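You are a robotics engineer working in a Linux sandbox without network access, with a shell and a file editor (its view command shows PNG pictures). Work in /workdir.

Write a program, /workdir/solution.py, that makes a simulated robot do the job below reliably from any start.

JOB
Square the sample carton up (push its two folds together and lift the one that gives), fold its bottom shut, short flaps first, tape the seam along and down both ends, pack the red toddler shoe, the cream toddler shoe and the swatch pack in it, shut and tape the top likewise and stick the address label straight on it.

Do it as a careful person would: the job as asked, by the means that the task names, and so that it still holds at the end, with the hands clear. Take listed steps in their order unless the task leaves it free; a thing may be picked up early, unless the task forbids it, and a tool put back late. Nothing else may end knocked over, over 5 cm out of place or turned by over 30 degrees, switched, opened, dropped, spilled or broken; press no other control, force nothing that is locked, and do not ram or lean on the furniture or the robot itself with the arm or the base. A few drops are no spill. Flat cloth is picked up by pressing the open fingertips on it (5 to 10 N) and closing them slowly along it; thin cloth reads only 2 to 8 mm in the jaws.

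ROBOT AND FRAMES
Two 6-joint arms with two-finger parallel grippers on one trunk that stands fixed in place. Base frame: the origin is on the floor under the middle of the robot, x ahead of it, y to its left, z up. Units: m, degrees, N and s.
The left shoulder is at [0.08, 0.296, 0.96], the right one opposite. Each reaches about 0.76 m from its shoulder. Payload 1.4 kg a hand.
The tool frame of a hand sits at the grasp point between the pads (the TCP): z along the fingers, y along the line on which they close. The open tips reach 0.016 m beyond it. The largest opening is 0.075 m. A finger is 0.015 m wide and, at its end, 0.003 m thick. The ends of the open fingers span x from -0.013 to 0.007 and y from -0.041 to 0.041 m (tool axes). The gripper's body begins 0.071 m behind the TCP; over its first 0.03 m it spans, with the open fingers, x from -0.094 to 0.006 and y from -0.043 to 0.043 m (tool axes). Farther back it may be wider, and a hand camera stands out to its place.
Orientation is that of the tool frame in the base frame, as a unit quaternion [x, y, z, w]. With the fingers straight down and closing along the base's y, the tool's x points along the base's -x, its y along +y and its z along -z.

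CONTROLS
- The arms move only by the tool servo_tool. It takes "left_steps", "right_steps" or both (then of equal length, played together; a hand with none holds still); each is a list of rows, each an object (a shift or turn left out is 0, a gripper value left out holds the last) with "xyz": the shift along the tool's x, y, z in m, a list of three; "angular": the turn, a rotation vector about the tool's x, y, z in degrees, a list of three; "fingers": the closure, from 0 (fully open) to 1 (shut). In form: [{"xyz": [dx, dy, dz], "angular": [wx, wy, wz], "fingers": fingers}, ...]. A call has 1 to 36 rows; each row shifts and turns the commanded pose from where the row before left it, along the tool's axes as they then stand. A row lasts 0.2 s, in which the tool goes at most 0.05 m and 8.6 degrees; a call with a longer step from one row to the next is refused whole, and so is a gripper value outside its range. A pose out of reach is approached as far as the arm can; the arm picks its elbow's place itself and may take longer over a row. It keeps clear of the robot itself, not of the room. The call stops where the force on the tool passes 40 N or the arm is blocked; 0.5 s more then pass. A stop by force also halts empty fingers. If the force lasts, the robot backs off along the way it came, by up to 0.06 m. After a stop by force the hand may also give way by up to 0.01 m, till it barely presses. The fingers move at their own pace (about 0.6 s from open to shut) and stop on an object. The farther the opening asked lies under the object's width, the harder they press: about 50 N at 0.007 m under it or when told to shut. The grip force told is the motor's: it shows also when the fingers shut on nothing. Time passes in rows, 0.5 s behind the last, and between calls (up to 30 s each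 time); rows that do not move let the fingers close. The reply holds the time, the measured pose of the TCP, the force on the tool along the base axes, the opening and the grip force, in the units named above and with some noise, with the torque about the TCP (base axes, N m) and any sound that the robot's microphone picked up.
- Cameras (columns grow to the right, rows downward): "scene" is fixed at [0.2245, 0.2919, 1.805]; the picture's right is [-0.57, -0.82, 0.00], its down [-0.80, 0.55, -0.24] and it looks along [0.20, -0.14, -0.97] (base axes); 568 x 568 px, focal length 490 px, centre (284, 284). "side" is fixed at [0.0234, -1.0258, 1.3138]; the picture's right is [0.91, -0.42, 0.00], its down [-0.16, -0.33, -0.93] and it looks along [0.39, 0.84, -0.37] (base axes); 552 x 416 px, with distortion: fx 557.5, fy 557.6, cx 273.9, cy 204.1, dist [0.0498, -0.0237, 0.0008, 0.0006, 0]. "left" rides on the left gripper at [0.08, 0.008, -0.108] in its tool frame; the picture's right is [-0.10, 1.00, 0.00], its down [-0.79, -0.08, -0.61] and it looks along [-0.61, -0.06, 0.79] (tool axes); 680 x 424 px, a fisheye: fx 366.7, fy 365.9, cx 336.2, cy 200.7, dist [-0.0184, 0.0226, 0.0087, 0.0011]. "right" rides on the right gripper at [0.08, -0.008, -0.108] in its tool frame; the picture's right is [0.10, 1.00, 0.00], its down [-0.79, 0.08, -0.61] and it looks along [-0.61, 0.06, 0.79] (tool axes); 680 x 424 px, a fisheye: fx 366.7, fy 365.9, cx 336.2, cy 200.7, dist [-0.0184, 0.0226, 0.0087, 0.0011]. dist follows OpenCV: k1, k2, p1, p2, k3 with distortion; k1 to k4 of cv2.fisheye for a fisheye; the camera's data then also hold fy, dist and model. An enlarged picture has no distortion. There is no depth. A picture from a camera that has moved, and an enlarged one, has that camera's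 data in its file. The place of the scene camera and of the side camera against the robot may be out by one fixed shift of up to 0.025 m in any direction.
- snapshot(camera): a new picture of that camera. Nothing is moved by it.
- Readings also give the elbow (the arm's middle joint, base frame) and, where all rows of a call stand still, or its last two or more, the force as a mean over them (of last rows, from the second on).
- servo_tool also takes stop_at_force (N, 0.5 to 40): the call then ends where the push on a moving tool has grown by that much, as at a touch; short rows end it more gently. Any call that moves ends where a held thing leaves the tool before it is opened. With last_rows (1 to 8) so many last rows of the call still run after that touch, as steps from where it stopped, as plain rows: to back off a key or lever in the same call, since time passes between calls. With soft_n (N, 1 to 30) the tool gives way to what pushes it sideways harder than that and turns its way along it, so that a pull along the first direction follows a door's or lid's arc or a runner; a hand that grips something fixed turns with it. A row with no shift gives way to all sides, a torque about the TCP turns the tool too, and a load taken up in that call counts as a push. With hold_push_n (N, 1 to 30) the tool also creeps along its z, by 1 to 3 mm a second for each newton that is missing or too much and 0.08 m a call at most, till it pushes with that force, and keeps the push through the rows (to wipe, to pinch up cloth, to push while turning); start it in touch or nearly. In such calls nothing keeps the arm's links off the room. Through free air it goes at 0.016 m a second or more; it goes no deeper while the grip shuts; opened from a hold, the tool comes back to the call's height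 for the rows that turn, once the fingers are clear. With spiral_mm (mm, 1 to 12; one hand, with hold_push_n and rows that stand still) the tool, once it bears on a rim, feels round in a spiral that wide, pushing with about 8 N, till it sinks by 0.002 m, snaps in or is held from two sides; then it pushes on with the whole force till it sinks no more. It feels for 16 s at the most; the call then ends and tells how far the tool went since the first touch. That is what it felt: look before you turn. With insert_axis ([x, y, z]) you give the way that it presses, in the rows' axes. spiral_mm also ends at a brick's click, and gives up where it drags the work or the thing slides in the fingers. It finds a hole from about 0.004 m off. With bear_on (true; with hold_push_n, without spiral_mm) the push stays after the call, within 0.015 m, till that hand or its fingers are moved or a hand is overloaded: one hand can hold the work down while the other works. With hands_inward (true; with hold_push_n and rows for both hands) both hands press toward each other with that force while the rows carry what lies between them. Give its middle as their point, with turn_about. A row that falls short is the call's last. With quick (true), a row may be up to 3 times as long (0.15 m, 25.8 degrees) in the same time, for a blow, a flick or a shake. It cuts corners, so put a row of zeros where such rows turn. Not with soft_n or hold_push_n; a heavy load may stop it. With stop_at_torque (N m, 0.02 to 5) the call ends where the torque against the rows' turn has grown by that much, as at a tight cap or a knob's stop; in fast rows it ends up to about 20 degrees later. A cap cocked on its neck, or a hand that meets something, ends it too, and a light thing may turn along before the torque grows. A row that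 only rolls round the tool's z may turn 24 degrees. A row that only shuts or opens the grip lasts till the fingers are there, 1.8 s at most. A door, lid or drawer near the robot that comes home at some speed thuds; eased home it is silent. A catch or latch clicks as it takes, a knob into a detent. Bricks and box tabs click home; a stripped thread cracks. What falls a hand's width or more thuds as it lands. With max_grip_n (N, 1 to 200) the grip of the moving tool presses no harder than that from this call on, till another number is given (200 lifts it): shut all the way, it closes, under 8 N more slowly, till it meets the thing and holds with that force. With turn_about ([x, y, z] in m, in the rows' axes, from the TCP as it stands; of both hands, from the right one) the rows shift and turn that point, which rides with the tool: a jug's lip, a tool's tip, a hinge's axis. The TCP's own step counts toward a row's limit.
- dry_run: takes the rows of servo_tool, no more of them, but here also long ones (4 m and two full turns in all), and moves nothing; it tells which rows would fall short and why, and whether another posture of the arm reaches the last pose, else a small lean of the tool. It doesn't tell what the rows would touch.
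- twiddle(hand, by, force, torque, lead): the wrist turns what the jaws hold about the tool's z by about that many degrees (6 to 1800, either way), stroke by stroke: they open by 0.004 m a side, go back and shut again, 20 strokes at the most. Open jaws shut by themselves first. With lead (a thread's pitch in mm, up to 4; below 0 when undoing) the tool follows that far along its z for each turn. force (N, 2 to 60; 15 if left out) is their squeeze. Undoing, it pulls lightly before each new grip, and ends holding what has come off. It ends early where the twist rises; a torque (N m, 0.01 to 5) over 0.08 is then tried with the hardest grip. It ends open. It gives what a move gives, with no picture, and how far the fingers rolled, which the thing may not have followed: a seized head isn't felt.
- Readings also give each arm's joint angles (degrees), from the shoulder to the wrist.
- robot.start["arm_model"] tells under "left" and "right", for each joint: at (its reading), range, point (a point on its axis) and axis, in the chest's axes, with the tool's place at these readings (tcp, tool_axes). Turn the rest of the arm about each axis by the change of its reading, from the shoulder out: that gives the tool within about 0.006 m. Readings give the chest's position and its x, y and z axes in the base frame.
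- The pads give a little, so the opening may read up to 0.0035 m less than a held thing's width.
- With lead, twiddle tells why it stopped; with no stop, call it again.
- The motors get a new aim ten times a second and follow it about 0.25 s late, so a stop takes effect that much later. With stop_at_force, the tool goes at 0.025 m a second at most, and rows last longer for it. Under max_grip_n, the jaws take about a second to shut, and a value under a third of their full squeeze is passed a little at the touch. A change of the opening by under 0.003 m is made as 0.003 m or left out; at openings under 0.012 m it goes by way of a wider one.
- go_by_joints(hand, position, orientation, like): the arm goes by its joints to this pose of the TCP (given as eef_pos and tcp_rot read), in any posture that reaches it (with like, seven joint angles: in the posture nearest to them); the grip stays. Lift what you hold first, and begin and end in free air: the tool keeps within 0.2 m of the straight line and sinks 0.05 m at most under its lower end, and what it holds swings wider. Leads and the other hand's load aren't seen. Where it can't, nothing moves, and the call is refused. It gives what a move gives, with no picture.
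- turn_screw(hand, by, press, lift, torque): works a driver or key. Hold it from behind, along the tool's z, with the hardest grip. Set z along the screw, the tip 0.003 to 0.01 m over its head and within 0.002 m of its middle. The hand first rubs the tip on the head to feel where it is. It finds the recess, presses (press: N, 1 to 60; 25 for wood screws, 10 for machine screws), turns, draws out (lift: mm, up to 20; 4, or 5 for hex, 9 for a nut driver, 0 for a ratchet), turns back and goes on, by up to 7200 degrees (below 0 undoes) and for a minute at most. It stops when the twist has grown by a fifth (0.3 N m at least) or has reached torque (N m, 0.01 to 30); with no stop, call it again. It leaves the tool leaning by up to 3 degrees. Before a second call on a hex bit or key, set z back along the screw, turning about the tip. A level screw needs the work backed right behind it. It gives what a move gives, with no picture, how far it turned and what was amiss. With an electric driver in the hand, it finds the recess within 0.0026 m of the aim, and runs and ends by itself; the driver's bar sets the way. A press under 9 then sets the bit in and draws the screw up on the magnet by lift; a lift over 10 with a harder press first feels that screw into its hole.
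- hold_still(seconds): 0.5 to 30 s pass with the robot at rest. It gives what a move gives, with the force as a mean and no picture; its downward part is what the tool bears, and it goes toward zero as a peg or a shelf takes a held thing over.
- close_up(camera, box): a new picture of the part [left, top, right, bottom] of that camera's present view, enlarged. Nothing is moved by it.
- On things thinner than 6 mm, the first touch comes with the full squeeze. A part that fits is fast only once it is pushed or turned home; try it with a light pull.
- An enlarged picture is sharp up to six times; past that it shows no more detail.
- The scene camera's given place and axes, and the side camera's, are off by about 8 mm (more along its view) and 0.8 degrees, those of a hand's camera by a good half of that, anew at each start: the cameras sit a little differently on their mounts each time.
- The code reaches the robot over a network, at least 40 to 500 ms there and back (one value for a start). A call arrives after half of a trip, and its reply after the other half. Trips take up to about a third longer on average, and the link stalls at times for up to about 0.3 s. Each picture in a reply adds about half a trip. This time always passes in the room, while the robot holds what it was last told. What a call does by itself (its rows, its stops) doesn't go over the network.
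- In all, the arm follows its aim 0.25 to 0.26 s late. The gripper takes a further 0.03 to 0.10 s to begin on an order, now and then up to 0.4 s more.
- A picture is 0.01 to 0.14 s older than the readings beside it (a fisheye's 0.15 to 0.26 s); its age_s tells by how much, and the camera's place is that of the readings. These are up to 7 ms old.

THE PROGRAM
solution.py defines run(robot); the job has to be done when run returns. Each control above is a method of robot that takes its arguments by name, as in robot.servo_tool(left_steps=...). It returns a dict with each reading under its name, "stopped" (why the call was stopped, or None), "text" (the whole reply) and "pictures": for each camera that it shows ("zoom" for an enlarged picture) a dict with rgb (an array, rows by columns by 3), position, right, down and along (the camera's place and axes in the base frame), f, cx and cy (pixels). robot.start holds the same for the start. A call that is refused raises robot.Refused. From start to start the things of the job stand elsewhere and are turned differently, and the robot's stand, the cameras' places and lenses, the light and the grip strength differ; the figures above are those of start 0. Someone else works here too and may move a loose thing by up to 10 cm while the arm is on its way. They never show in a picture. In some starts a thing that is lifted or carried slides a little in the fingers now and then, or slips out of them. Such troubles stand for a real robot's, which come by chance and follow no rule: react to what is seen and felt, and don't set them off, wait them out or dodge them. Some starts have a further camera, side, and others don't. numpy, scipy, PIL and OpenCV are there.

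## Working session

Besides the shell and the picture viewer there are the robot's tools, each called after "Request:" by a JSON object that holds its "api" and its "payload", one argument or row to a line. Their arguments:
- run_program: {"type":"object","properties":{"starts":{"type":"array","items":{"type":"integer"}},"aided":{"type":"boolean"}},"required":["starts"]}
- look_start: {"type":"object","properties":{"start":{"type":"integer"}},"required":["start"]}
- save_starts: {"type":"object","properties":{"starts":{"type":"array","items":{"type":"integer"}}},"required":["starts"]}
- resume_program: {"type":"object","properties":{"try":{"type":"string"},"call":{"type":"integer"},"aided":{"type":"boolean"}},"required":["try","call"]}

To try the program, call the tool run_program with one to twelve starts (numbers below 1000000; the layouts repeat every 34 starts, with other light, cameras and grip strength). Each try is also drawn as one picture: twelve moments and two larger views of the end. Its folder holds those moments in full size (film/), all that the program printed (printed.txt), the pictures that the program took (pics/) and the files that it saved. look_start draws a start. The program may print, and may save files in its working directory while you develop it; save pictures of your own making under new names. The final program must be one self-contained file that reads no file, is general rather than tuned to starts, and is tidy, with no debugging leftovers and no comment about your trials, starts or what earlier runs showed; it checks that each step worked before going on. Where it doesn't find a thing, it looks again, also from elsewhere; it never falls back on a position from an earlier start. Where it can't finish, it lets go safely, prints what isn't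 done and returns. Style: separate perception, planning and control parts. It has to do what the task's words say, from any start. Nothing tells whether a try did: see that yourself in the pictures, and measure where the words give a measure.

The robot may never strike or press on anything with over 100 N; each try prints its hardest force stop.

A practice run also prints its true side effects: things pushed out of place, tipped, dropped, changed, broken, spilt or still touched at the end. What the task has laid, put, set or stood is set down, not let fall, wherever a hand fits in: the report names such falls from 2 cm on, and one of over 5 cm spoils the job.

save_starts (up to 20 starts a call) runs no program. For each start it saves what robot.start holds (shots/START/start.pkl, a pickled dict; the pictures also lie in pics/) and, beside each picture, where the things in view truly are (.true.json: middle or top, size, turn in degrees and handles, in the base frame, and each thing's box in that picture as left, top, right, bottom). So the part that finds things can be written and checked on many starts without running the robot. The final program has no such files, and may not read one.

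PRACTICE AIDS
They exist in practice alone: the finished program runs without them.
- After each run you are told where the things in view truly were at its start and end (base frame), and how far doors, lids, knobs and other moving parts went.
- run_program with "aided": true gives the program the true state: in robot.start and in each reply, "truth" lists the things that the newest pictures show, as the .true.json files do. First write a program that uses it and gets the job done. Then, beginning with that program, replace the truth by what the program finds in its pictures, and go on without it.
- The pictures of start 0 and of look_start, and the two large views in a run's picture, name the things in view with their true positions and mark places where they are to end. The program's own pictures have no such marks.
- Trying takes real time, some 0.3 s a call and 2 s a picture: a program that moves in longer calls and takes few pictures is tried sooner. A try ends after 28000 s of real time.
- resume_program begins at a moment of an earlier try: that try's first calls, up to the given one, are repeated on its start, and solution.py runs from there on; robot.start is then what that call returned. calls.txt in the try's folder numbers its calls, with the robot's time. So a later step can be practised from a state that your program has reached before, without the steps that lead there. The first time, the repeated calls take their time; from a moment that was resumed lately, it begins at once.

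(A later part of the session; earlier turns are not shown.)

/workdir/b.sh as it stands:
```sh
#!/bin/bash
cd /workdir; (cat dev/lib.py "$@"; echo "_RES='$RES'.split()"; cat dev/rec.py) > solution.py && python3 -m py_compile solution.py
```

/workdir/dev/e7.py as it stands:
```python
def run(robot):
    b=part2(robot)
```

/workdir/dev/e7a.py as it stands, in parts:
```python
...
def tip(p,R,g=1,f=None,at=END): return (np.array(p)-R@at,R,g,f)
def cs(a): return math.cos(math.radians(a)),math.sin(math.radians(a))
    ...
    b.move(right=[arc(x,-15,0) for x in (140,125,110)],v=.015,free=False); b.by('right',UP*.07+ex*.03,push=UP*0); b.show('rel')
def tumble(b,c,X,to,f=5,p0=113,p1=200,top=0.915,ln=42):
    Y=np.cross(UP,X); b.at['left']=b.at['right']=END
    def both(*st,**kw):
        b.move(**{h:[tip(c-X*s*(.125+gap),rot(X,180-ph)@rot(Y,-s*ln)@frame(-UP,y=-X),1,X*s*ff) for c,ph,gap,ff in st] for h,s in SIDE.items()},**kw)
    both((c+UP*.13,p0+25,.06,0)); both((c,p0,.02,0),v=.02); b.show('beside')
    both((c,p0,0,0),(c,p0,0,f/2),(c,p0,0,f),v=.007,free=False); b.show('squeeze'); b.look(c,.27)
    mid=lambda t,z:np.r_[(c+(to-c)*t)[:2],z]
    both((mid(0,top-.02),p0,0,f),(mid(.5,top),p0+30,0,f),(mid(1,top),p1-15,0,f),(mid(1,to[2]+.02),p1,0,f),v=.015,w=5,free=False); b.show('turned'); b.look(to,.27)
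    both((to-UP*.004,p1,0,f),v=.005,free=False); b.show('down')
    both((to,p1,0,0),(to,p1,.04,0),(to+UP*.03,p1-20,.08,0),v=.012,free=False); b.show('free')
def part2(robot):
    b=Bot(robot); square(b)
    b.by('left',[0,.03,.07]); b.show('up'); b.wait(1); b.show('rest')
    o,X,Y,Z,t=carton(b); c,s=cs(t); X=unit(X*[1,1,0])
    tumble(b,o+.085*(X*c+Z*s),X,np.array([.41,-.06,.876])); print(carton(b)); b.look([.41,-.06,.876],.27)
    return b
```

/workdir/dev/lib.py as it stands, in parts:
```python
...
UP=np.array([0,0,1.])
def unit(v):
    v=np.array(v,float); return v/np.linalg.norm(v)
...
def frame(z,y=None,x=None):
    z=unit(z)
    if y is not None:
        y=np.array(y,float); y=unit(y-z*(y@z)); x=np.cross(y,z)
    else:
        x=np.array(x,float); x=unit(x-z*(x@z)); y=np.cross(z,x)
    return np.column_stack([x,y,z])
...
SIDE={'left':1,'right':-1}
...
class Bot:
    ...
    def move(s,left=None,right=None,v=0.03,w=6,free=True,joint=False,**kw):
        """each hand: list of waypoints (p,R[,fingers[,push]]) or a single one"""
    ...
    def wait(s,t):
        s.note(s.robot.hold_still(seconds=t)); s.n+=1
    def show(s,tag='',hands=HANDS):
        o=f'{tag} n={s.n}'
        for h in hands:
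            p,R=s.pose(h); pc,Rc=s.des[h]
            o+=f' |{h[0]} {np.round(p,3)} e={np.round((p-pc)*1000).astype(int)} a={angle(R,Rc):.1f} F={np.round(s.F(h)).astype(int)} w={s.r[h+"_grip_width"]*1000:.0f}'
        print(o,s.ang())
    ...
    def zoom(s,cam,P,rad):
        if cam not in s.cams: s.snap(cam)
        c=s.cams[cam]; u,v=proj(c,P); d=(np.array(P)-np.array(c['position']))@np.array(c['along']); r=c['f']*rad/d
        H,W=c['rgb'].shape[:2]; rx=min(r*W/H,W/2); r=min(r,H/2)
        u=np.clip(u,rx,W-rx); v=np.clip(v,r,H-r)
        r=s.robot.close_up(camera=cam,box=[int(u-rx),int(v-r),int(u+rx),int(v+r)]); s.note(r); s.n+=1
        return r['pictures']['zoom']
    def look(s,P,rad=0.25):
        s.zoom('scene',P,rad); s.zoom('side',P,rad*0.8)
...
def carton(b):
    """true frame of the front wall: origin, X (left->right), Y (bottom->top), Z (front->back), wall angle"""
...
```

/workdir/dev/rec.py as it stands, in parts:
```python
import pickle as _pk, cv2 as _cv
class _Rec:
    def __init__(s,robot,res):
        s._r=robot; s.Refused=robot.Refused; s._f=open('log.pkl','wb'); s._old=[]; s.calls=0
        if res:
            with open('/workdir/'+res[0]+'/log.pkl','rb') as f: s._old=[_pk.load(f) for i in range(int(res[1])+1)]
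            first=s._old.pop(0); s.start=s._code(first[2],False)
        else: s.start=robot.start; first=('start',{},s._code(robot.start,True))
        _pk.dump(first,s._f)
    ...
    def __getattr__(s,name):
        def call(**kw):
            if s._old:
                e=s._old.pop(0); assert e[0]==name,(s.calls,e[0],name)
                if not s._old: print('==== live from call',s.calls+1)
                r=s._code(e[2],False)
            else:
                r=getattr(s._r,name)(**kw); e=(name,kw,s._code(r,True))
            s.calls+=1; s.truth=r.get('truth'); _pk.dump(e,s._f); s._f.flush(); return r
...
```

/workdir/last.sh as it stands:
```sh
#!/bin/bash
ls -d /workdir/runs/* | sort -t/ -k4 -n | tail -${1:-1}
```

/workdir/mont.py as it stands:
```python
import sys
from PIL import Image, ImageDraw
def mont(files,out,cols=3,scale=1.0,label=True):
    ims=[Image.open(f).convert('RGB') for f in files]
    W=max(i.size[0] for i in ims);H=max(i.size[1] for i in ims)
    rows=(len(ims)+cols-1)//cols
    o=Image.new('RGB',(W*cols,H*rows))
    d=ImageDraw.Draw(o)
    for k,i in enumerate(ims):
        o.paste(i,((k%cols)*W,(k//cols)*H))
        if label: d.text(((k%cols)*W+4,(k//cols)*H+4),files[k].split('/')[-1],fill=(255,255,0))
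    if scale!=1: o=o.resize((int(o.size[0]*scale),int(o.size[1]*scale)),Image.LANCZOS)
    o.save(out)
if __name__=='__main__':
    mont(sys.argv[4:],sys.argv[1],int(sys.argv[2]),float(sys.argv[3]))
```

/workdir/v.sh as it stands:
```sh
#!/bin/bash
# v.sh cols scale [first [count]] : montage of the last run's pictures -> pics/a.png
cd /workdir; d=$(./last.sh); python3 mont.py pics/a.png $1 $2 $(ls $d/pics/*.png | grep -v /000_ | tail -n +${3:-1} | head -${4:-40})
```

Request:
{"api": "resume_program", "payload": {
  "try": "runs/019_start5",
  "call": 25,
  "aided": true
}}

```text
start 5: the program ran to its end; ended at 74 s after 14 calls; force stops 0; side effects: none; picture: runs/020_start5/film.png
truly, at the start (base frame, m): sample carton middle [0.483, -0.041, 0.742], turned -91.0 degrees; toddler shoe middle [0.395, 0.424, 0.762], turned 2.0 degrees; sample carton inside top [0.439, -0.04, 0.828], turned -91.0 degrees; toddler shoe middle [0.384, 0.321, 0.763], turned 11.0 degrees; swatch pack middle [0.578, 0.352, 0.752], turned 60.0 degrees; address label middle [0.439, -0.43, 0.815], turned -91.0 degrees; label feeder middle [0.465, -0.43, 0.777], turned -91.0 degrees; red tape gun middle [0.502, 0.148, 0.769], turned 9.0 degrees; sample carton left bottom flap middle [0.394, -0.003, 0.749], turned to 0.0 degrees (shut 90.0, open 0.0); sample carton right bottom flap middle [0.388, -0.243, 0.745], turned to -0.0 degrees (shut 90.0, open 0.0); sample carton back bottom flap middle [0.385, -0.208, 0.752], turned to 0.0 degrees (shut 90.0, open 0.0); sample carton front bottom flap middle [0.389, -0.038, 0.742], turned to 0.0 degrees (shut 90.0, open 0.0); sample carton left wall middle [0.484, -0.006, 0.749], turned to 2.0 degrees (shut 90.0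, open 0.0); sample carton right wall middle [0.478, -0.246, 0.745], turned to 2.0 degrees (shut 90.0, open 0.0); sample carton back wall middle [0.479, -0.211, 0.752], turned to 178.0 degrees (shut 90.0, open 0.0); sample carton left top flap middle [0.574, -0.008, 0.749], turned to 0.0 degrees (shut 90.0, open 0.0)
truly, at the end (base frame, m): sample carton middle [0.452, -0.047, 0.742], turned -87.0 degrees; toddler shoe middle [0.395, 0.424, 0.762], turned 2.0 degrees; sample carton inside top [0.408, -0.05, 0.828], turned -87.0 degrees; toddler shoe middle [0.384, 0.321, 0.763], turned 11.0 degrees; swatch pack middle [0.578, 0.352, 0.752], turned 60.0 degrees; address label middle [0.439, -0.43, 0.815], turned -91.0 degrees; sample carton right bottom flap middle [0.372, -0.228, 0.807], turned to 0.0 degrees (shut 90.0, open 0.0); sample carton right wall middle [0.461, -0.223, 0.808], turned to 49.9 degrees (shut 90.0, open 0.0); sample carton back bottom flap middle [0.364, -0.161, 0.875], turned to 0.1 degrees (shut 90.0, open 0.0); sample carton back wall middle [0.458, -0.157, 0.876], turned to 130.1 degrees (shut 90.0, open 0.0); sample carton left wall middle [0.449, 0.019, 0.81], turned to 49.9 degrees (shut 90.0, open 0.0); sample carton right top flap middle [0.551, -0.219, 0.807], turned to -0.0 degrees (shut 90.0, open 0.0); sample carton left bottom flap middle [0.359, 0.015, 0.81], turned to -0.0 degrees (shut 90.0, open 0.0); sample carton back top flap middle [0.552, -0.152, 0.875], turned to 0.1 degrees (shut 90.0, open 0.0); red tape gun middle [0.505, 0.147, 0.769], turned 16.0 degrees; label feeder middle [0.465, -0.43, 0.777], turned -91.0 degrees
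truly, parts that move: sample carton left bottom flap turns from 90 (shut) to 0 (open) degrees: 0 at the start, 0 to 0 on the way, -0 at the end; sample carton right bottom flap turns from 90 (shut) to 0 (open) degrees: -0 at the start, -0 to -0 on the way, 0 at the end; sample carton back bottom flap turns from 90 (shut) to 0 (open) degrees: 0 at the start, 0 to 0.1 on the way, 0.1 at the end; sample carton front bottom flap turns from 90 (shut) to 0 (open) degrees: 0 at the start, 0 to 0.2 on the way, 0.2 at the end; sample carton left wall turns from 90 (shut) to 0 (open) degrees: 2 at the start, 2 to 135 on the way, 49.9 at the end; sample carton right wall turns from 90 (shut) to 0 (open) degrees: 2 at the start, 2 to 135 on the way, 49.9 at the end; sample carton back wall turns from 90 (shut) to 0 (open) degrees: 178 at the start, 45 to 178 on the way, 130.1 at the end; sample carton left top flap turns from 90 (shut) to 0 (open) degrees: 0 at the start, 0 to 0 on the way, 0 at the end
82 -0.296  0.913] e=[ 1 -2  5] a=0.1 F=[-4 -4  1] w=0 W92 B[0 0 0 0] T[0 ? 0 0]
97 n=14 |l [ 0.479 -0.032  0.764] e=[-2  2 -4] a=0.9 F=[ 2  1 -2] w=0 |r [ 0.483 -0.273  0.912] e=[1 0 5] a=0.2 F=[-4 -2  2] w=0 W100 B[0 0 0 0] T[0 ? 0 0]
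top n=17 |l [ 0.479 -0.032  0.764] e=[-2  2 -3] a=0.7 F=[ 2  0 -2] w=0 |r [ 0.483 -0.273  0.912] e=[0 0 0] a=0.3 F=[-4 -3  1] w=0 W100 B[0 0 0 0] T[0 0 ? 0]
left out n=18 |l [0.484 0.142 0.879] e=[ 1  2 -6] a=0.8 F=[ 0 -1 -2] w=0 |r [ 0.483 -0.273  0.912] e=[0 0 0] a=0.3 F=[-4 -2  2] w=0 W97 B[0 0 ? 0] T[0 0 ? 0]
125 n=19 |l [0.483 0.142 0.878] e=[ 0  2 -6] a=0.9 F=[-1  0 -2] w=0 |r [ 0.485 -0.191  0.882] e=[ 1 -1  1] a=0.3 F=[-2 -2  2] w=0 W127 B[? 0 ? 0] T[0 0 0 0]
140 n=20 |l [0.483 0.142 0.878] e=[ 0  2 -6] a=0.9 F=[ 0  0 -2] w=0 |r [ 0.485 -0.172  0.861] e=[ -1 -17  13] a=3.9 F=[ 2 -1  5] w=0 W135 B[? 0 0 ?] T[0 0 0 0]
150 n=21 |l [0.483 0.142 0.878] e=[-1  3 -7] a=0.9 F=[ 0  0 -2] w=0 |r [ 0.488 -0.151  0.838] e=[  2 -14  15] a=3.0 F=[ 0 -2  6] w=0 W135 B[0 0 0 ?] T[0 0 0 ?]
==== live from call 25
rel n=25 |l [0.483 0.142 0.878] e=[-1  3 -6] a=1.1 F=[ 0  0 -1] w=0 |r [ 0.484 -0.257  0.958] e=[  0  -1 -10] a=1.9 F=[-1  1 -1] w=0 W134 B[0 0 ? 0] T[0 0 ? 0]
up n=26 |l [0.484 0.17  0.952] e=[ 1  1 -3] a=0.5 F=[-1 -1 -2] w=0 |r [ 0.482 -0.257  0.958] e=[ -1  -1 -10] a=2.2 F=[-2  0 -1] w=0 W93 B[0 0 ? 0] T[0 ? ? 0]
rest n=27 |l [0.483 0.17  0.952] e=[-1  1 -3] a=0.7 F=[ 0 -1 -2] w=0 |r [ 0.482 -0.257  0.958] e=[ -1  -1 -10] a=2.2 F=[-1  0 -2] w=0 W91 B[0 0 ? 0] T[0 ? ? 0]
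beside n=29 |l [0.466 0.054 0.828] e=[-2  3 -4] a=0.8 F=[0 0 2] w=0 |r [ 0.471 -0.258  0.832] e=[-2  2  1] a=0.8 F=[-1  0  2] w=0 W91 B[0 0 0 0] T[0 ? ? ?]
squeeze n=30 |l [0.471 0.029 0.838] e=[ 3 -2  7] a=1.3 F=[-1  7  2] w=0 |r [ 0.471 -0.237  0.835] e=[-2  3  3] a=1.0 F=[-1 -6  1] w=0 W91 B[0 0 0 0] T[0 ? ? 0]
turned n=33 |l [0.412 0.061 0.919] e=[  0 -15  12] a=4.0 F=[-3  0  0] w=0 |r [ 0.416 -0.176  0.934] e=[ 0 20 26] a=4.6 F=[-3 -1  4] w=0 W77 B[0 0 ? 0] T[0 0 ? 0]
down n=36 |l [0.414 0.06  0.896] e=[  2 -15  13] a=4.4 F=[0 0 2] w=0 |r [ 0.417 -0.177  0.898] e=[ 1 19 15] a=3.5 F=[0 0 1] w=0 W50 B[0 0 0 0] T[0 0 ? 0]
   ! limit right [0.  0.  0.  0.3 0.  0. ]
free n=37 |l [0.408 0.156 0.918] e=[1 0 0] a=0.8 F=[4 0 0] w=0 |r [ 0.415 -0.276  0.917] e=[ 2 -1 -1] a=0.8 F=[3 0 0] w=0 W50 B[0 0 ? 0] T[? 0 ? 0]
(array([ 0.4524, -0.0474,  0.742 ]), array([ 0.0513, -0.9987, -0.0002]), array([0.9987, 0.0513, 0.0004]), array([-0.0004, -0.0002,  1.    ]), 49.9)
```

```bash
cd /workdir && ./v.sh 3 0.7 2 6
```

```text
(no output)
```

View /workdir/pics/a.png

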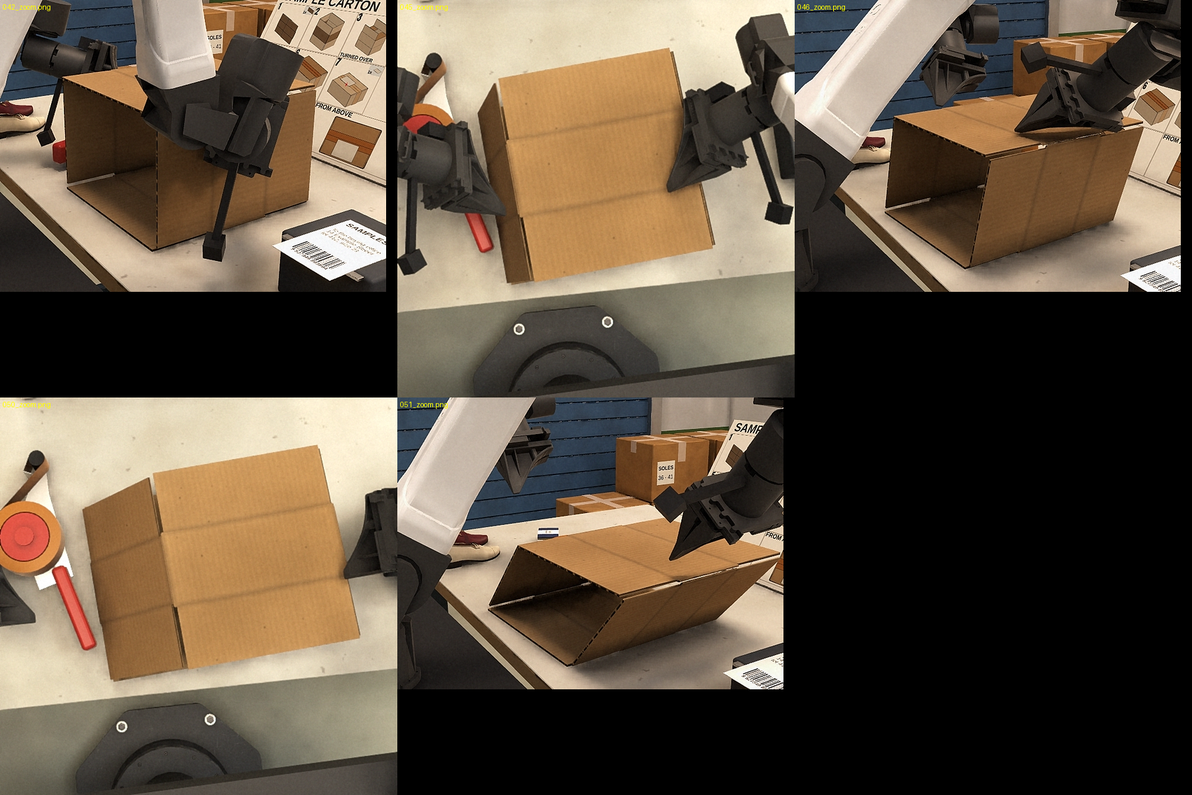

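```bash
cd /workdir && python3 - <<'EOF'
s=open('dev/e7a.py').read()
a=s.index("    both((mid(0,top-.02)"); e=s.index("    both((to-UP*.004")
s=s[:a]+"""    for st in ((c+UP*.02,p0,0,f),(mid(0,top-.02),p0,0,f),(mid(.5,top),p0+30,0,f),(mid(.75,top),p0+50,0,f),(mid(1,top),p1-15,0,f),(mid(1,to[2]+.02),p1,0,f)):
        both(st,v=.015,w=5,free=False); b.show(st[1]); cshow(b); b.zoom('side',to,.22)
"""+s[e:]
s+="""def cshow(b):
    o,X,Y,Z,t=carton(b); c,s=cs(t); print('      centre',(o+.085*(X*c+Z*s)).round(3),'X',X.round(2),'Y',Y.round(2))
"""
open('dev/e7a.py','w').write(s)
s=open('dev/rec.py').read()
s=s.replace("            first=s._old.pop(0);","            _sys.stdout=open('/dev/null','w'); first=s._old.pop(0);").replace("if not s._old: print(","if not s._old: _sys.stdout=_out; print(").replace("import pickle as _pk,","import sys as _sys; _out=_sys.stdout\nimport pickle as _pk,")
open('dev/rec.py','w').write(s)
EOF
RES="runs/020_start5 30" ./b.sh dev/e7a.py dev/e7.py
```

```text
(no output)
```

Request:
{"api": "resume_program", "payload": {
  "try": "runs/020_start5",
  "call": 30,
  "aided": true
}}

```text
start 5: the program ran to its end; ended at 81 s after 18 calls; force stops 0; side effects: none; picture: runs/021_start5/film.png
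truly, at the start (base frame, m): sample carton middle [0.483, -0.041, 0.742], turned -91.0 degrees; toddler shoe middle [0.395, 0.424, 0.762], turned 2.0 degrees; sample carton inside top [0.439, -0.04, 0.828], turned -91.0 degrees; toddler shoe middle [0.384, 0.321, 0.763], turned 11.0 degrees; swatch pack middle [0.578, 0.352, 0.752], turned 60.0 degrees; address label middle [0.439, -0.43, 0.815], turned -91.0 degrees; label feeder middle [0.465, -0.43, 0.777], turned -91.0 degrees; red tape gun middle [0.502, 0.148, 0.769], turned 9.0 degrees; sample carton left bottom flap middle [0.394, -0.003, 0.749], turned to 0.0 degrees (shut 90.0, open 0.0); sample carton right bottom flap middle [0.388, -0.243, 0.745], turned to -0.0 degrees (shut 90.0, open 0.0); sample carton back bottom flap middle [0.385, -0.208, 0.752], turned to 0.0 degrees (shut 90.0, open 0.0); sample carton front bottom flap middle [0.389, -0.038, 0.742], turned to 0.0 degrees (shut 90.0, open 0.0); sample carton left wall middle [0.484, -0.006, 0.749], turned to 2.0 degrees (shut 90.0, open 0.0); sample carton right wall middle [0.478, -0.246, 0.745], turned to 2.0 degrees (shut 90.0, open 0.0); sample carton back wall middle [0.479, -0.211, 0.752], turned to 178.0 degrees (shut 90.0, open 0.0); sample carton left top flap middle [0.574, -0.008, 0.749], turned to 0.0 degrees (shut 90.0, open 0.0)
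truly, at the end (base frame, m): sample carton middle [0.462, -0.035, 0.742], turned -88.0 degrees; toddler shoe middle [0.395, 0.424, 0.762], turned 2.0 degrees; sample carton inside top [0.418, -0.037, 0.828], turned -88.0 degrees; toddler shoe middle [0.384, 0.321, 0.763], turned 11.0 degrees; swatch pack middle [0.578, 0.352, 0.752], turned 60.0 degrees; address label middle [0.439, -0.43, 0.815], turned -91.0 degrees; sample carton right bottom flap middle [0.378, -0.214, 0.807], turned to -0.0 degrees (shut 90.0, open 0.0); sample carton right wall middle [0.468, -0.211, 0.808], turned to 49.9 degrees (shut 90.0, open 0.0); sample carton back bottom flap middle [0.372, -0.148, 0.875], turned to 0.1 degrees (shut 90.0, open 0.0); sample carton back wall middle [0.466, -0.145, 0.876], turned to 130.1 degrees (shut 90.0, open 0.0); sample carton left bottom flap middle [0.371, 0.028, 0.81], turned to 0.4 degrees (shut 90.0, open 0.0); sample carton left wall middle [0.46, 0.031, 0.81], turned to 49.9 degrees (shut 90.0, open 0.0); red tape gun middle [0.505, 0.148, 0.769], turned 15.0 degrees; sample carton right top flap middle [0.558, -0.209, 0.807], turned to -0.0 degrees (shut 90.0, open 0.0); sample carton back top flap middle [0.56, -0.142, 0.875], turned to 0.1 degrees (shut 90.0, open 0.0); label feeder middle [0.465, -0.43, 0.777], turned -91.0 degrees
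truly, parts that move: sample carton left bottom flap turns from 90 (shut) to 0 (open) degrees: 0 at the start, 0 to 0.4 on the way, 0.4 at the end; sample carton right bottom flap turns from 90 (shut) to 0 (open) degrees: -0 at the start, -0 to -0 on the way, -0 at the end; sample carton back bottom flap turns from 90 (shut) to 0 (open) degrees: 0 at the start, 0 to 0.1 on the way, 0.1 at the end; sample carton front bottom flap turns from 90 (shut) to 0 (open) degrees: 0 at the start, 0 to 1.3 on the way, 1.3 at the end; sample carton left wall turns from 90 (shut) to 0 (open) degrees: 2 at the start, 2 to 134.5 on the way, 49.9 at the end; sample carton right wall turns from 90 (shut) to 0 (open) degrees: 2 at the start, 2 to 134.5 on the way, 49.9 at the end; sample carton back wall turns from 90 (shut) to 0 (open) degrees: 178 at the start, 45.5 to 178 on the way, 130.1 at the end; sample carton left top flap turns from 90 (shut) to 0 (open) degrees: 0 at the start, 0 to 0 on the way, 0 at the end
==== live from call 30
squeeze n=30 |l [0.471 0.029 0.838] e=[ 3 -2  7] a=1.3 F=[-1  7  2] w=0 |r [ 0.471 -0.237  0.835] e=[-2  3  3] a=1.0 F=[-1 -6  1] w=0 W91 B[0 0 0 0] T[0 ? ? 0]
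113 n=33 |l [0.466 0.03  0.848] e=[-3 -1 -3] a=0.9 F=[ 2  3 -4] w=0 |r [ 0.472 -0.236  0.856] e=[-1  4  4] a=0.9 F=[ 0 -4 -2] w=0 W87 B[0 0 0 0] T[0 0 ? ?]
      centre [ 0.479 -0.103  0.841] X [ 0.04 -1.    0.05] Y [ 1.    0.04 -0.02]
113 n=35 |l [0.465 0.029 0.896] e=[-4 -2 -3] a=1.2 F=[ 0  3 -3] w=0 |r [ 0.47  -0.235  0.904] e=[-3  6  4] a=1.1 F=[ 0 -4 -2] w=0 W79 B[0 0 0 0] T[0 0 ? 0]
      centre [ 0.478 -0.102  0.871] X [ 0.03 -0.98  0.17] Y [ 1.    0.03 -0.04]
143 n=37 |l [0.432 0.034 0.935] e=[ -5 -19  11] a=5.0 F=[-2  0 -2] w=0 |r [ 0.433 -0.199  0.934] e=[-8 19 10] a=4.9 F=[-2  1  0] w=0 W79 B[0 0 1 0] T[0 0 ? 0]
      centre [ 0.463 -0.059  0.825] X [ 0.05 -1.    0.  ] Y [ 1.    0.05 -0.  ]
163 n=39 |l [0.42  0.048 0.94 ] e=[ -3 -17  14] a=4.5 F=[-3  0 -1] w=0 |r [ 0.421 -0.189  0.938] e=[-5 18 12] a=4.3 F=[-3  0  0] w=0 W79 B[0 0 1 0] T[0 0 ? 0]
      centre [ 0.463 -0.059  0.825] X [ 0.05 -1.    0.  ] Y [ 1.    0.05 -0.  ]
185 n=41 |l [0.407 0.062 0.939] e=[ -2 -14  12] a=4.1 F=[-4  0 -1] w=0 |r [ 0.41  -0.178  0.941] e=[-3 18 14] a=3.6 F=[-4  0  0] w=0 W79 B[0 0 1 0] T[0 0 ? 0]
      centre [ 0.463 -0.059  0.825] X [ 0.05 -1.    0.  ] Y [ 1.    0.05 -0.  ]
200 n=43 |l [0.411 0.062 0.918] e=[ -1 -14  11] a=3.7 F=[-4  0  0] w=0 |r [ 0.416 -0.176  0.931] e=[ 0 20 24] a=4.3 F=[-3  0  2] w=0 W74 B[0 0 1 0] T[0 0 ? 0]
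      centre [ 0.462 -0.066  0.824] X [ 0.05 -1.   -0.  ] Y [1.   0.05 0.01]
down n=45 |l [0.415 0.06  0.897] e=[  3 -15  14] a=4.3 F=[-1 -1  2] w=0 |r [ 0.416 -0.178  0.898] e=[ 0 18 15] a=3.6 F=[-1  0  2] w=0 W50 B[0 0 1 0] T[0 0 ? 0]
   ! limit right [0.  0.  0.  0.3 0.  0. ]
free n=46 |l [0.407 0.156 0.917] e=[ 1  0 -1] a=0.8 F=[3 0 0] w=0 |r [ 0.415 -0.276  0.918] e=[ 2 -1  0] a=0.9 F=[2 0 0] w=0 W50 B[0 0 ? 0] T[? 0 ? 0]
(array([ 0.4625, -0.0353,  0.742 ]), array([ 0.0314, -0.9995, -0.0002]), array([0.9995, 0.0314, 0.0004]), array([-0.0004, -0.0002,  1.    ]), 49.9)
```

```bash
cd /workdir && ./v.sh 4 0.55 2 7
```

```text
(no output)
```

View /workdir/pics/a.png

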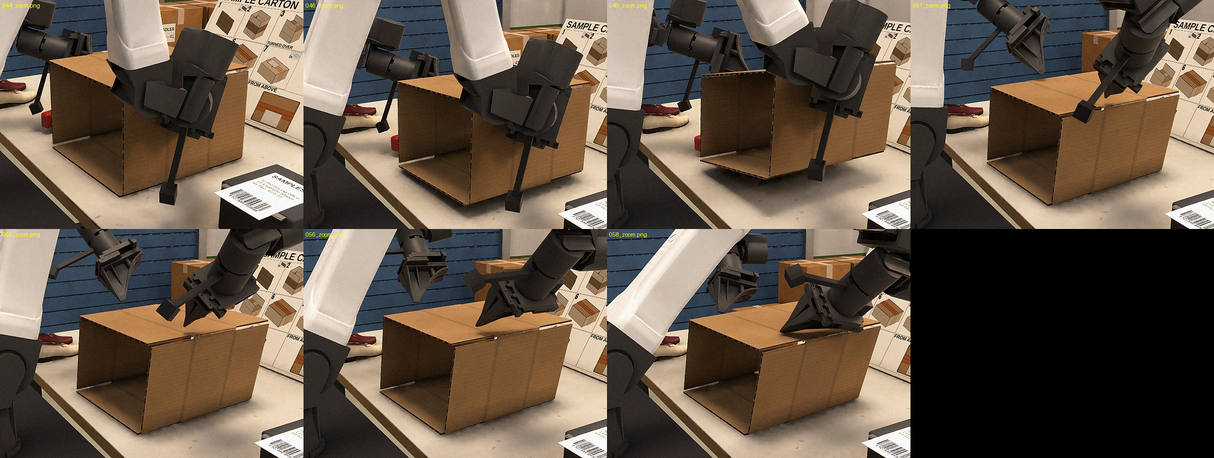

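```bash
cd /workdir && sed -i 's/def tumble(b,c,X,to,f=5/def tumble(b,c,X,to,f=11/' dev/e7a.py && RES="runs/020_start5 29" ./b.sh dev/e7a.py dev/e7.py
```

```text
(no output)
```

Request:
{"api": "resume_program", "payload": {
  "try": "runs/020_start5",
  "call": 29,
  "aided": true
}}

```text
start 5: the program ran to its end; ended at 81 s after 19 calls; force stops 0; side effects: none; picture: runs/022_start5/film.png
truly, at the start (base frame, m): sample carton middle [0.483, -0.041, 0.742], turned -91.0 degrees; toddler shoe middle [0.395, 0.424, 0.762], turned 2.0 degrees; sample carton inside top [0.439, -0.04, 0.828], turned -91.0 degrees; toddler shoe middle [0.384, 0.321, 0.763], turned 11.0 degrees; swatch pack middle [0.578, 0.352, 0.752], turned 60.0 degrees; address label middle [0.439, -0.43, 0.815], turned -91.0 degrees; label feeder middle [0.465, -0.43, 0.777], turned -91.0 degrees; red tape gun middle [0.502, 0.148, 0.769], turned 9.0 degrees; sample carton left bottom flap middle [0.394, -0.003, 0.749], turned to 0.0 degrees (shut 90.0, open 0.0); sample carton right bottom flap middle [0.388, -0.243, 0.745], turned to -0.0 degrees (shut 90.0, open 0.0); sample carton back bottom flap middle [0.385, -0.208, 0.752], turned to 0.0 degrees (shut 90.0, open 0.0); sample carton front bottom flap middle [0.389, -0.038, 0.742], turned to 0.0 degrees (shut 90.0, open 0.0); sample carton left wall middle [0.484, -0.006, 0.749], turned to 2.0 degrees (shut 90.0, open 0.0); sample carton right wall middle [0.478, -0.246, 0.745], turned to 2.0 degrees (shut 90.0, open 0.0); sample carton back wall middle [0.479, -0.211, 0.752], turned to 178.0 degrees (shut 90.0, open 0.0); sample carton left top flap middle [0.574, -0.008, 0.749], turned to 0.0 degrees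 (shut 90.0, open 0.0)
truly, at the end (base frame, m): sample carton middle [0.315, -0.057, 0.876], turned -88.0 degrees; toddler shoe middle [0.395, 0.424, 0.762], turned 2.0 degrees; sample carton inside top [0.402, -0.055, 0.921], turned -88.0 degrees; toddler shoe middle [0.384, 0.321, 0.763], turned 11.0 degrees; swatch pack middle [0.578, 0.352, 0.752], turned 60.0 degrees; address label middle [0.439, -0.43, 0.815], turned -91.0 degrees; sample carton left wall middle [0.399, 0.064, 0.876], turned to 87.5 degrees (shut 90.0, open 0.0); sample carton left bottom flap middle [0.399, 0.064, 0.966], turned to -0.0 degrees (shut 90.0, open 0.0); sample carton right wall middle [0.406, -0.18, 0.876], turned to 87.5 degrees (shut 90.0, open 0.0); sample carton right bottom flap middle [0.406, -0.18, 0.966], turned to -0.0 degrees (shut 90.0, open 0.0); sample carton right top flap middle [0.406, -0.18, 0.787], turned to -0.0 degrees (shut 90.0, open 0.0); sample carton left top flap middle [0.399, 0.064, 0.787], turned to -0.0 degrees (shut 90.0, open 0.0); red tape gun middle [0.505, 0.147, 0.769], turned 16.0 degrees; label feeder middle [0.465, -0.43, 0.777], turned -91.0 degrees; sample carton back wall middle [0.489, -0.059, 0.876], turned to 92.5 degrees (shut 90.0, open 0.0); sample carton back bottom flap middle [0.489, -0.059, 0.97], turned to 0.0 degrees (shut 90.0, open 0.0)
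truly, parts that move: sample carton left bottom flap turns from 90 (shut) to 0 (open) degrees: 0 at the start, 0 to 0 on the way, -0 at the end; sample carton right bottom flap turns from 90 (shut) to 0 (open) degrees: -0 at the start, -0 to -0 on the way, -0 at the end; sample carton back bottom flap turns from 90 (shut) to 0 (open) degrees: 0 at the start, 0 to 0 on the way, 0 at the end; sample carton front bottom flap turns from 90 (shut) to 0 (open) degrees: 0 at the start, 0 to 0 on the way, 0 at the end; sample carton left wall turns from 90 (shut) to 0 (open) degrees: 2 at the start, 2 to 134.5 on the way, 87.5 at the end; sample carton right wall turns from 90 (shut) to 0 (open) degrees: 2 at the start, 2 to 134.5 on the way, 87.5 at the end; sample carton back wall turns from 90 (shut) to 0 (open) degrees: 178 at the start, 45.5 to 178 on the way, 92.5 at the end; sample carton left top flap turns from 90 (shut) to 0 (open) degrees: 0 at the start, 0 to 0 on the way, -0 at the end
==== live from call 29
beside n=29 |l [0.466 0.054 0.828] e=[-2  3 -4] a=0.8 F=[0 0 2] w=0 |r [ 0.471 -0.258  0.832] e=[-2  2  1] a=0.8 F=[-1  0  2] w=0 W91 B[0 0 0 0] T[0 ? ? ?]
squeeze n=30 |l [0.47  0.028 0.839] e=[ 1 -3  8] a=1.8 F=[-2 12  1] w=0 |r [ 0.468 -0.235  0.833] e=[-5  5  2] a=1.5 F=[  0 -11   1] w=0 W91 B[0 0 0 0] T[0 0 ? ?]
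113 n=33 |l [0.464 0.027 0.847] e=[-5 -4 -5] a=1.5 F=[ 2  8 -4] w=0 |r [ 0.473 -0.235  0.857] e=[0 5 5] a=1.4 F=[  0 -10  -2] w=0 W85 B[0 0 0 0] T[0 0 ? ?]
      centre [ 0.48  -0.104  0.841] X [ 0.05 -1.    0.08] Y [ 1.    0.05 -0.03]
113 n=35 |l [0.46  0.028 0.89 ] e=[ -9  -3 -10] a=2.2 F=[-1  9 -5] w=0 |r [ 0.473 -0.234  0.908] e=[0 6 8] a=1.6 F=[ 1 -8 -2] w=0 W82 B[0 0 0 0] T[0 0 ? 0]
      centre [ 0.477 -0.102  0.888] X [ 0.07 -0.99  0.11] Y [ 1.    0.06 -0.05]
143 n=37 |l [0.428 0.052 0.911] e=[ -9  -1 -14] a=2.4 F=[-2  9 -4] w=0 |r [ 0.442 -0.21   0.935] e=[ 1  8 11] a=3.2 F=[-2 -9  0] w=0 W82 B[0 0 0 0] T[0 0 ? 0]
      centre [ 0.438 -0.079  0.906] X [ 0.08 -0.99  0.11] Y [ 0.85  0.01 -0.52]
163 n=39 |l [0.418 0.063 0.926] e=[-4 -1  0] a=0.3 F=[-5 10 -2] w=0 |r [ 0.427 -0.202  0.933] e=[0 5 7] a=2.1 F=[ -3 -10  -1] w=0 W86 B[0 0 0 0] T[0 0 ? 0]
      centre [ 0.42  -0.069  0.909] X [ 0.06 -1.    0.01] Y [ 0.65  0.03 -0.76]
185 n=41 |l [0.408 0.075 0.927] e=[-1 -1  0] a=1.0 F=[-5 10 -2] w=0 |r [ 0.414 -0.19   0.934] e=[0 5 7] a=1.8 F=[-4 -9 -1] w=0 W87 B[0 0 0 0] T[0 0 ? 0]
      centre [ 0.401 -0.058  0.91 ] X [ 0.04 -1.   -0.01] Y [ 0.34  0.02 -0.94]
200 n=43 |l [0.411 0.074 0.909] e=[-1 -2  2] a=1.2 F=[-6  9  0] w=0 |r [ 0.418 -0.191  0.913] e=[2 4 6] a=1.7 F=[-4 -9  0] w=0 W87 B[0 0 0 0] T[0 0 ? 0]
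      centre [ 0.4   -0.059  0.891] X [ 0.04 -1.   -0.03] Y [ 0.09  0.03 -1.  ]
down n=45 |l [0.413 0.074 0.89 ] e=[ 1 -1  7] a=1.3 F=[ 0 10  2] w=0 |r [ 0.418 -0.191  0.898] e=[ 2  5 14] a=1.2 F=[ 0 -9  4] w=0 W88 B[0 0 0 0] T[0 0 ? ?]
   ! limit right [0.  0.  0.  0.3 0.  0. ]
free n=46 |l [0.407 0.155 0.918] e=[ 1 -1  0] a=0.9 F=[ 4 -1  0] w=0 |r [ 0.415 -0.277  0.918] e=[ 1 -1  0] a=1.0 F=[ 4 -1  0] w=0 W88 B[0 0 ? 0] T[0 0 ? ?]
(array([ 0.3156, -0.0569,  0.8763]), array([ 0.0297, -0.9996, -0.0002]), array([ 0.    ,  0.0002, -1.    ]), array([0.9996, 0.0297, 0.    ]), 87.5)
```

```bash
cd /workdir && ./v.sh 4 0.55 3 8
```

```text
(no output)
```

View /workdir/pics/a.png

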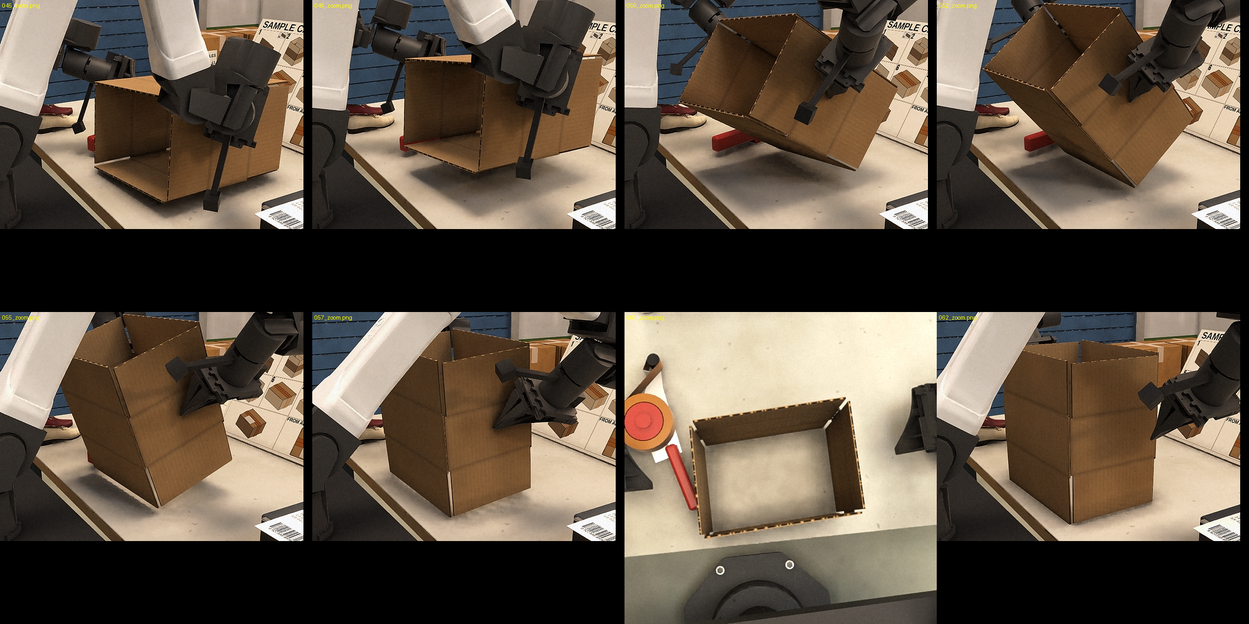

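```bash
cd /workdir && cat > dev/e8a.py <<'EOF'
def box(b):
    o,X,Y,Z,t=carton(b); c,s=cs(t); X=unit(X*[1,1,0]); return o+.085*(X*c+Z*s)+Z*.0018,X,np.cross(UP,X)
def shorts(b,c,X,Y,zh,over=(90,120,140)):
    def wp(s,a,r=.055,off=.006):
        ca,sa=cs(a); I=X*s; u=UP*ca+I*sa; n=UP*sa-I*ca; cl,sl=cs(np.interp(a,[0,135],[42,15]))
        return tip(np.r_[c[:2],zh]-I*.12+u*r+n*off,frame(-UP*cl+I*sl+Y*.15,x=-I),at=np.array([.005,0,.016]))
    def both(aa,**kw): b.move(**{h:[wp(s,*a) for a in aa] for h,s in SIDE.items()},**kw)
    both([(0,.06,.06)],joint=True); both([(0,.055,.02)]); b.show('beside'); last=0
    for o in over:
        both([(a,) for a in np.linspace(last,o,7)],v=.012,free=False); b.show(o); last=o
    b.look(np.r_[c[:2],zh],.2)
    both([(110,),(90,),(90,.04,.04),(30,.09,.04),(0,.07,.06)],v=.015,free=False); b.show('rel'); b.wait(2); b.show('wait',[])
def part3(robot):
    b=part2(robot); c,X,Y=box(b); shorts(b,c,X,Y,.9226)
    return b
EOF
cat > dev/e8.py <<'EOF'
def run(robot):
    b=part3(robot); b.look([.4,-.06,.92],.2); b.wait(20); b.show('wait',[])
EOF
RES="runs/022_start5 48" ./b.sh dev/e7a.py dev/e8a.py dev/e8.py
```

```text
(no output)
```

Request:
{"api": "resume_program", "payload": {
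  "try": "runs/022_start5",
  "call": 48,
  "aided": true
}}

```text
start 5: the program ran to its end; ended at 125 s after 12 calls; force stops 0; side effects: none; picture: runs/023_start5/film.png
truly, at the start (base frame, m): sample carton middle [0.483, -0.041, 0.742], turned -91.0 degrees; toddler shoe middle [0.395, 0.424, 0.762], turned 2.0 degrees; sample carton inside top [0.439, -0.04, 0.828], turned -91.0 degrees; toddler shoe middle [0.384, 0.321, 0.763], turned 11.0 degrees; swatch pack middle [0.578, 0.352, 0.752], turned 60.0 degrees; address label middle [0.439, -0.43, 0.815], turned -91.0 degrees; label feeder middle [0.465, -0.43, 0.777], turned -91.0 degrees; red tape gun middle [0.502, 0.148, 0.769], turned 9.0 degrees; sample carton left bottom flap middle [0.394, -0.003, 0.749], turned to 0.0 degrees (shut 90.0, open 0.0); sample carton right bottom flap middle [0.388, -0.243, 0.745], turned to -0.0 degrees (shut 90.0, open 0.0); sample carton back bottom flap middle [0.385, -0.208, 0.752], turned to 0.0 degrees (shut 90.0, open 0.0); sample carton front bottom flap middle [0.389, -0.038, 0.742], turned to 0.0 degrees (shut 90.0, open 0.0); sample carton left wall middle [0.484, -0.006, 0.749], turned to 2.0 degrees (shut 90.0, open 0.0); sample carton right wall middle [0.478, -0.246, 0.745], turned to 2.0 degrees (shut 90.0, open 0.0); sample carton back wall middle [0.479, -0.211, 0.752], turned to 178.0 degrees (shut 90.0, open 0.0); sample carton left top flap middle [0.574, -0.008, 0.749], turned to 0.0 degrees (shut 90.0, open 0.0)
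truly, at the end (base frame, m): sample carton middle [0.316, -0.058, 0.876], turned -88.0 degrees; toddler shoe middle [0.395, 0.424, 0.762], turned 2.0 degrees; sample carton inside top [0.403, -0.055, 0.921], turned -88.0 degrees; toddler shoe middle [0.384, 0.321, 0.763], turned 11.0 degrees; swatch pack middle [0.578, 0.352, 0.752], turned 60.0 degrees; address label middle [0.439, -0.43, 0.815], turned -91.0 degrees; sample carton right bottom flap middle [0.407, -0.142, 0.942], turned to 64.0 degrees (shut 90.0, open 0.0); sample carton left bottom flap middle [0.399, 0.025, 0.943], turned to 63.2 degrees (shut 90.0, open 0.0); sample carton right wall middle [0.407, -0.18, 0.876], turned to 87.7 degrees (shut 90.0, open 0.0); sample carton left wall middle [0.4, 0.063, 0.876], turned to 87.7 degrees (shut 90.0, open 0.0); sample carton front bottom flap middle [0.316, -0.058, 0.97], turned to -0.4 degrees (shut 90.0, open 0.0); sample carton back bottom flap middle [0.491, -0.059, 0.97], turned to -0.6 degrees (shut 90.0, open 0.0); sample carton right top flap middle [0.407, -0.18, 0.787], turned to -0.0 degrees (shut 90.0, open 0.0); sample carton left top flap middle [0.4, 0.063, 0.787], turned to -0.0 degrees (shut 90.0, open 0.0); sample carton back wall middle [0.49, -0.059, 0.876], turned to 92.3 degrees (shut 90.0, open 0.0); red tape gun middle [0.505, 0.147, 0.769], turned 16.0 degrees
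truly, parts that move: sample carton left bottom flap turns from 90 (shut) to 0 (open) degrees: 0 at the start, 0 to 117.5 on the way, 63.2 at the end; sample carton right bottom flap turns from 90 (shut) to 0 (open) degrees: -0 at the start, -0 to 118.7 on the way, 64 at the end; sample carton back bottom flap turns from 90 (shut) to 0 (open) degrees: 0 at the start, -0.6 to 0 on the way, -0.6 at the end; sample carton front bottom flap turns from 90 (shut) to 0 (open) degrees: 0 at the start, -0.4 to 0 on the way, -0.4 at the end; sample carton left wall turns from 90 (shut) to 0 (open) degrees: 2 at the start, 2 to 90.8 on the way, 87.7 at the end; sample carton right wall turns from 90 (shut) to 0 (open) degrees: 2 at the start, 2 to 90.8 on the way, 87.7 at the end; sample carton back wall turns from 90 (shut) to 0 (open) degrees: 178 at the start, 89.2 to 178 on the way, 92.3 at the end; sample carton left top flap turns from 90 (shut) to 0 (open) degrees: 0 at the start, 0 to 0 on the way, -0 at the end
==== live from call 48
beside n=50 |l [0.392 0.089 0.992] e=[-3  0 -1] a=0.4 F=[-2  0 -1] w=0 |r [ 0.402 -0.204  0.994] e=[-1  1  1] a=0.6 F=[ 3 -1  1] w=0 W88 B[0 0 0 0] T[0 0 1 ?]
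90 n=51 |l [0.403 0.023 0.957] e=[ 5 14 12] a=2.8 F=[-3  5  2] w=0 |r [ 0.406 -0.137  0.955] e=[  4 -12  10] a=2.8 F=[ 0 -3  5] w=0 W88 B[68 69 -0 -0] T[0 0 ? 1]
120 n=52 |l [0.403 0.018 0.932] e=[ 6  7 15] a=2.3 F=[1 3 5] w=0 |r [ 0.406 -0.133  0.927] e=[ 5 -5 10] a=1.9 F=[ 0 -3  5] w=0 W88 B[100 101 -0 -1] T[0 0 ? 2]
140 n=53 |l [0.406 0.021 0.918] e=[ 8 -1 18] a=2.5 F=[1 0 5] w=0 |r [ 0.409 -0.136  0.912] e=[ 7  1 11] a=2.6 F=[1 0 3] w=0 W88 B[117 119 -0 -1] T[0 0 ? 2]
rel n=56 |l [0.396 0.128 1.008] e=[2 0 1] a=0.4 F=[ 3 -1  1] w=0 |r [ 0.402 -0.245  1.007] e=[-3  0 -1] a=0.7 F=[-1  2  0] w=0 W88 B[63 64 -0 -1] T[0 0 ? ?]
wait n=57 W88 B[63 64 -0 -1] T[0 0 ? ?]
wait n=60 W88 B[63 64 -0 -1] T[0 0 ? ?]
```

```bash
cd /workdir && ./v.sh 4 0.6 2 4
```

```text
(no output)
```

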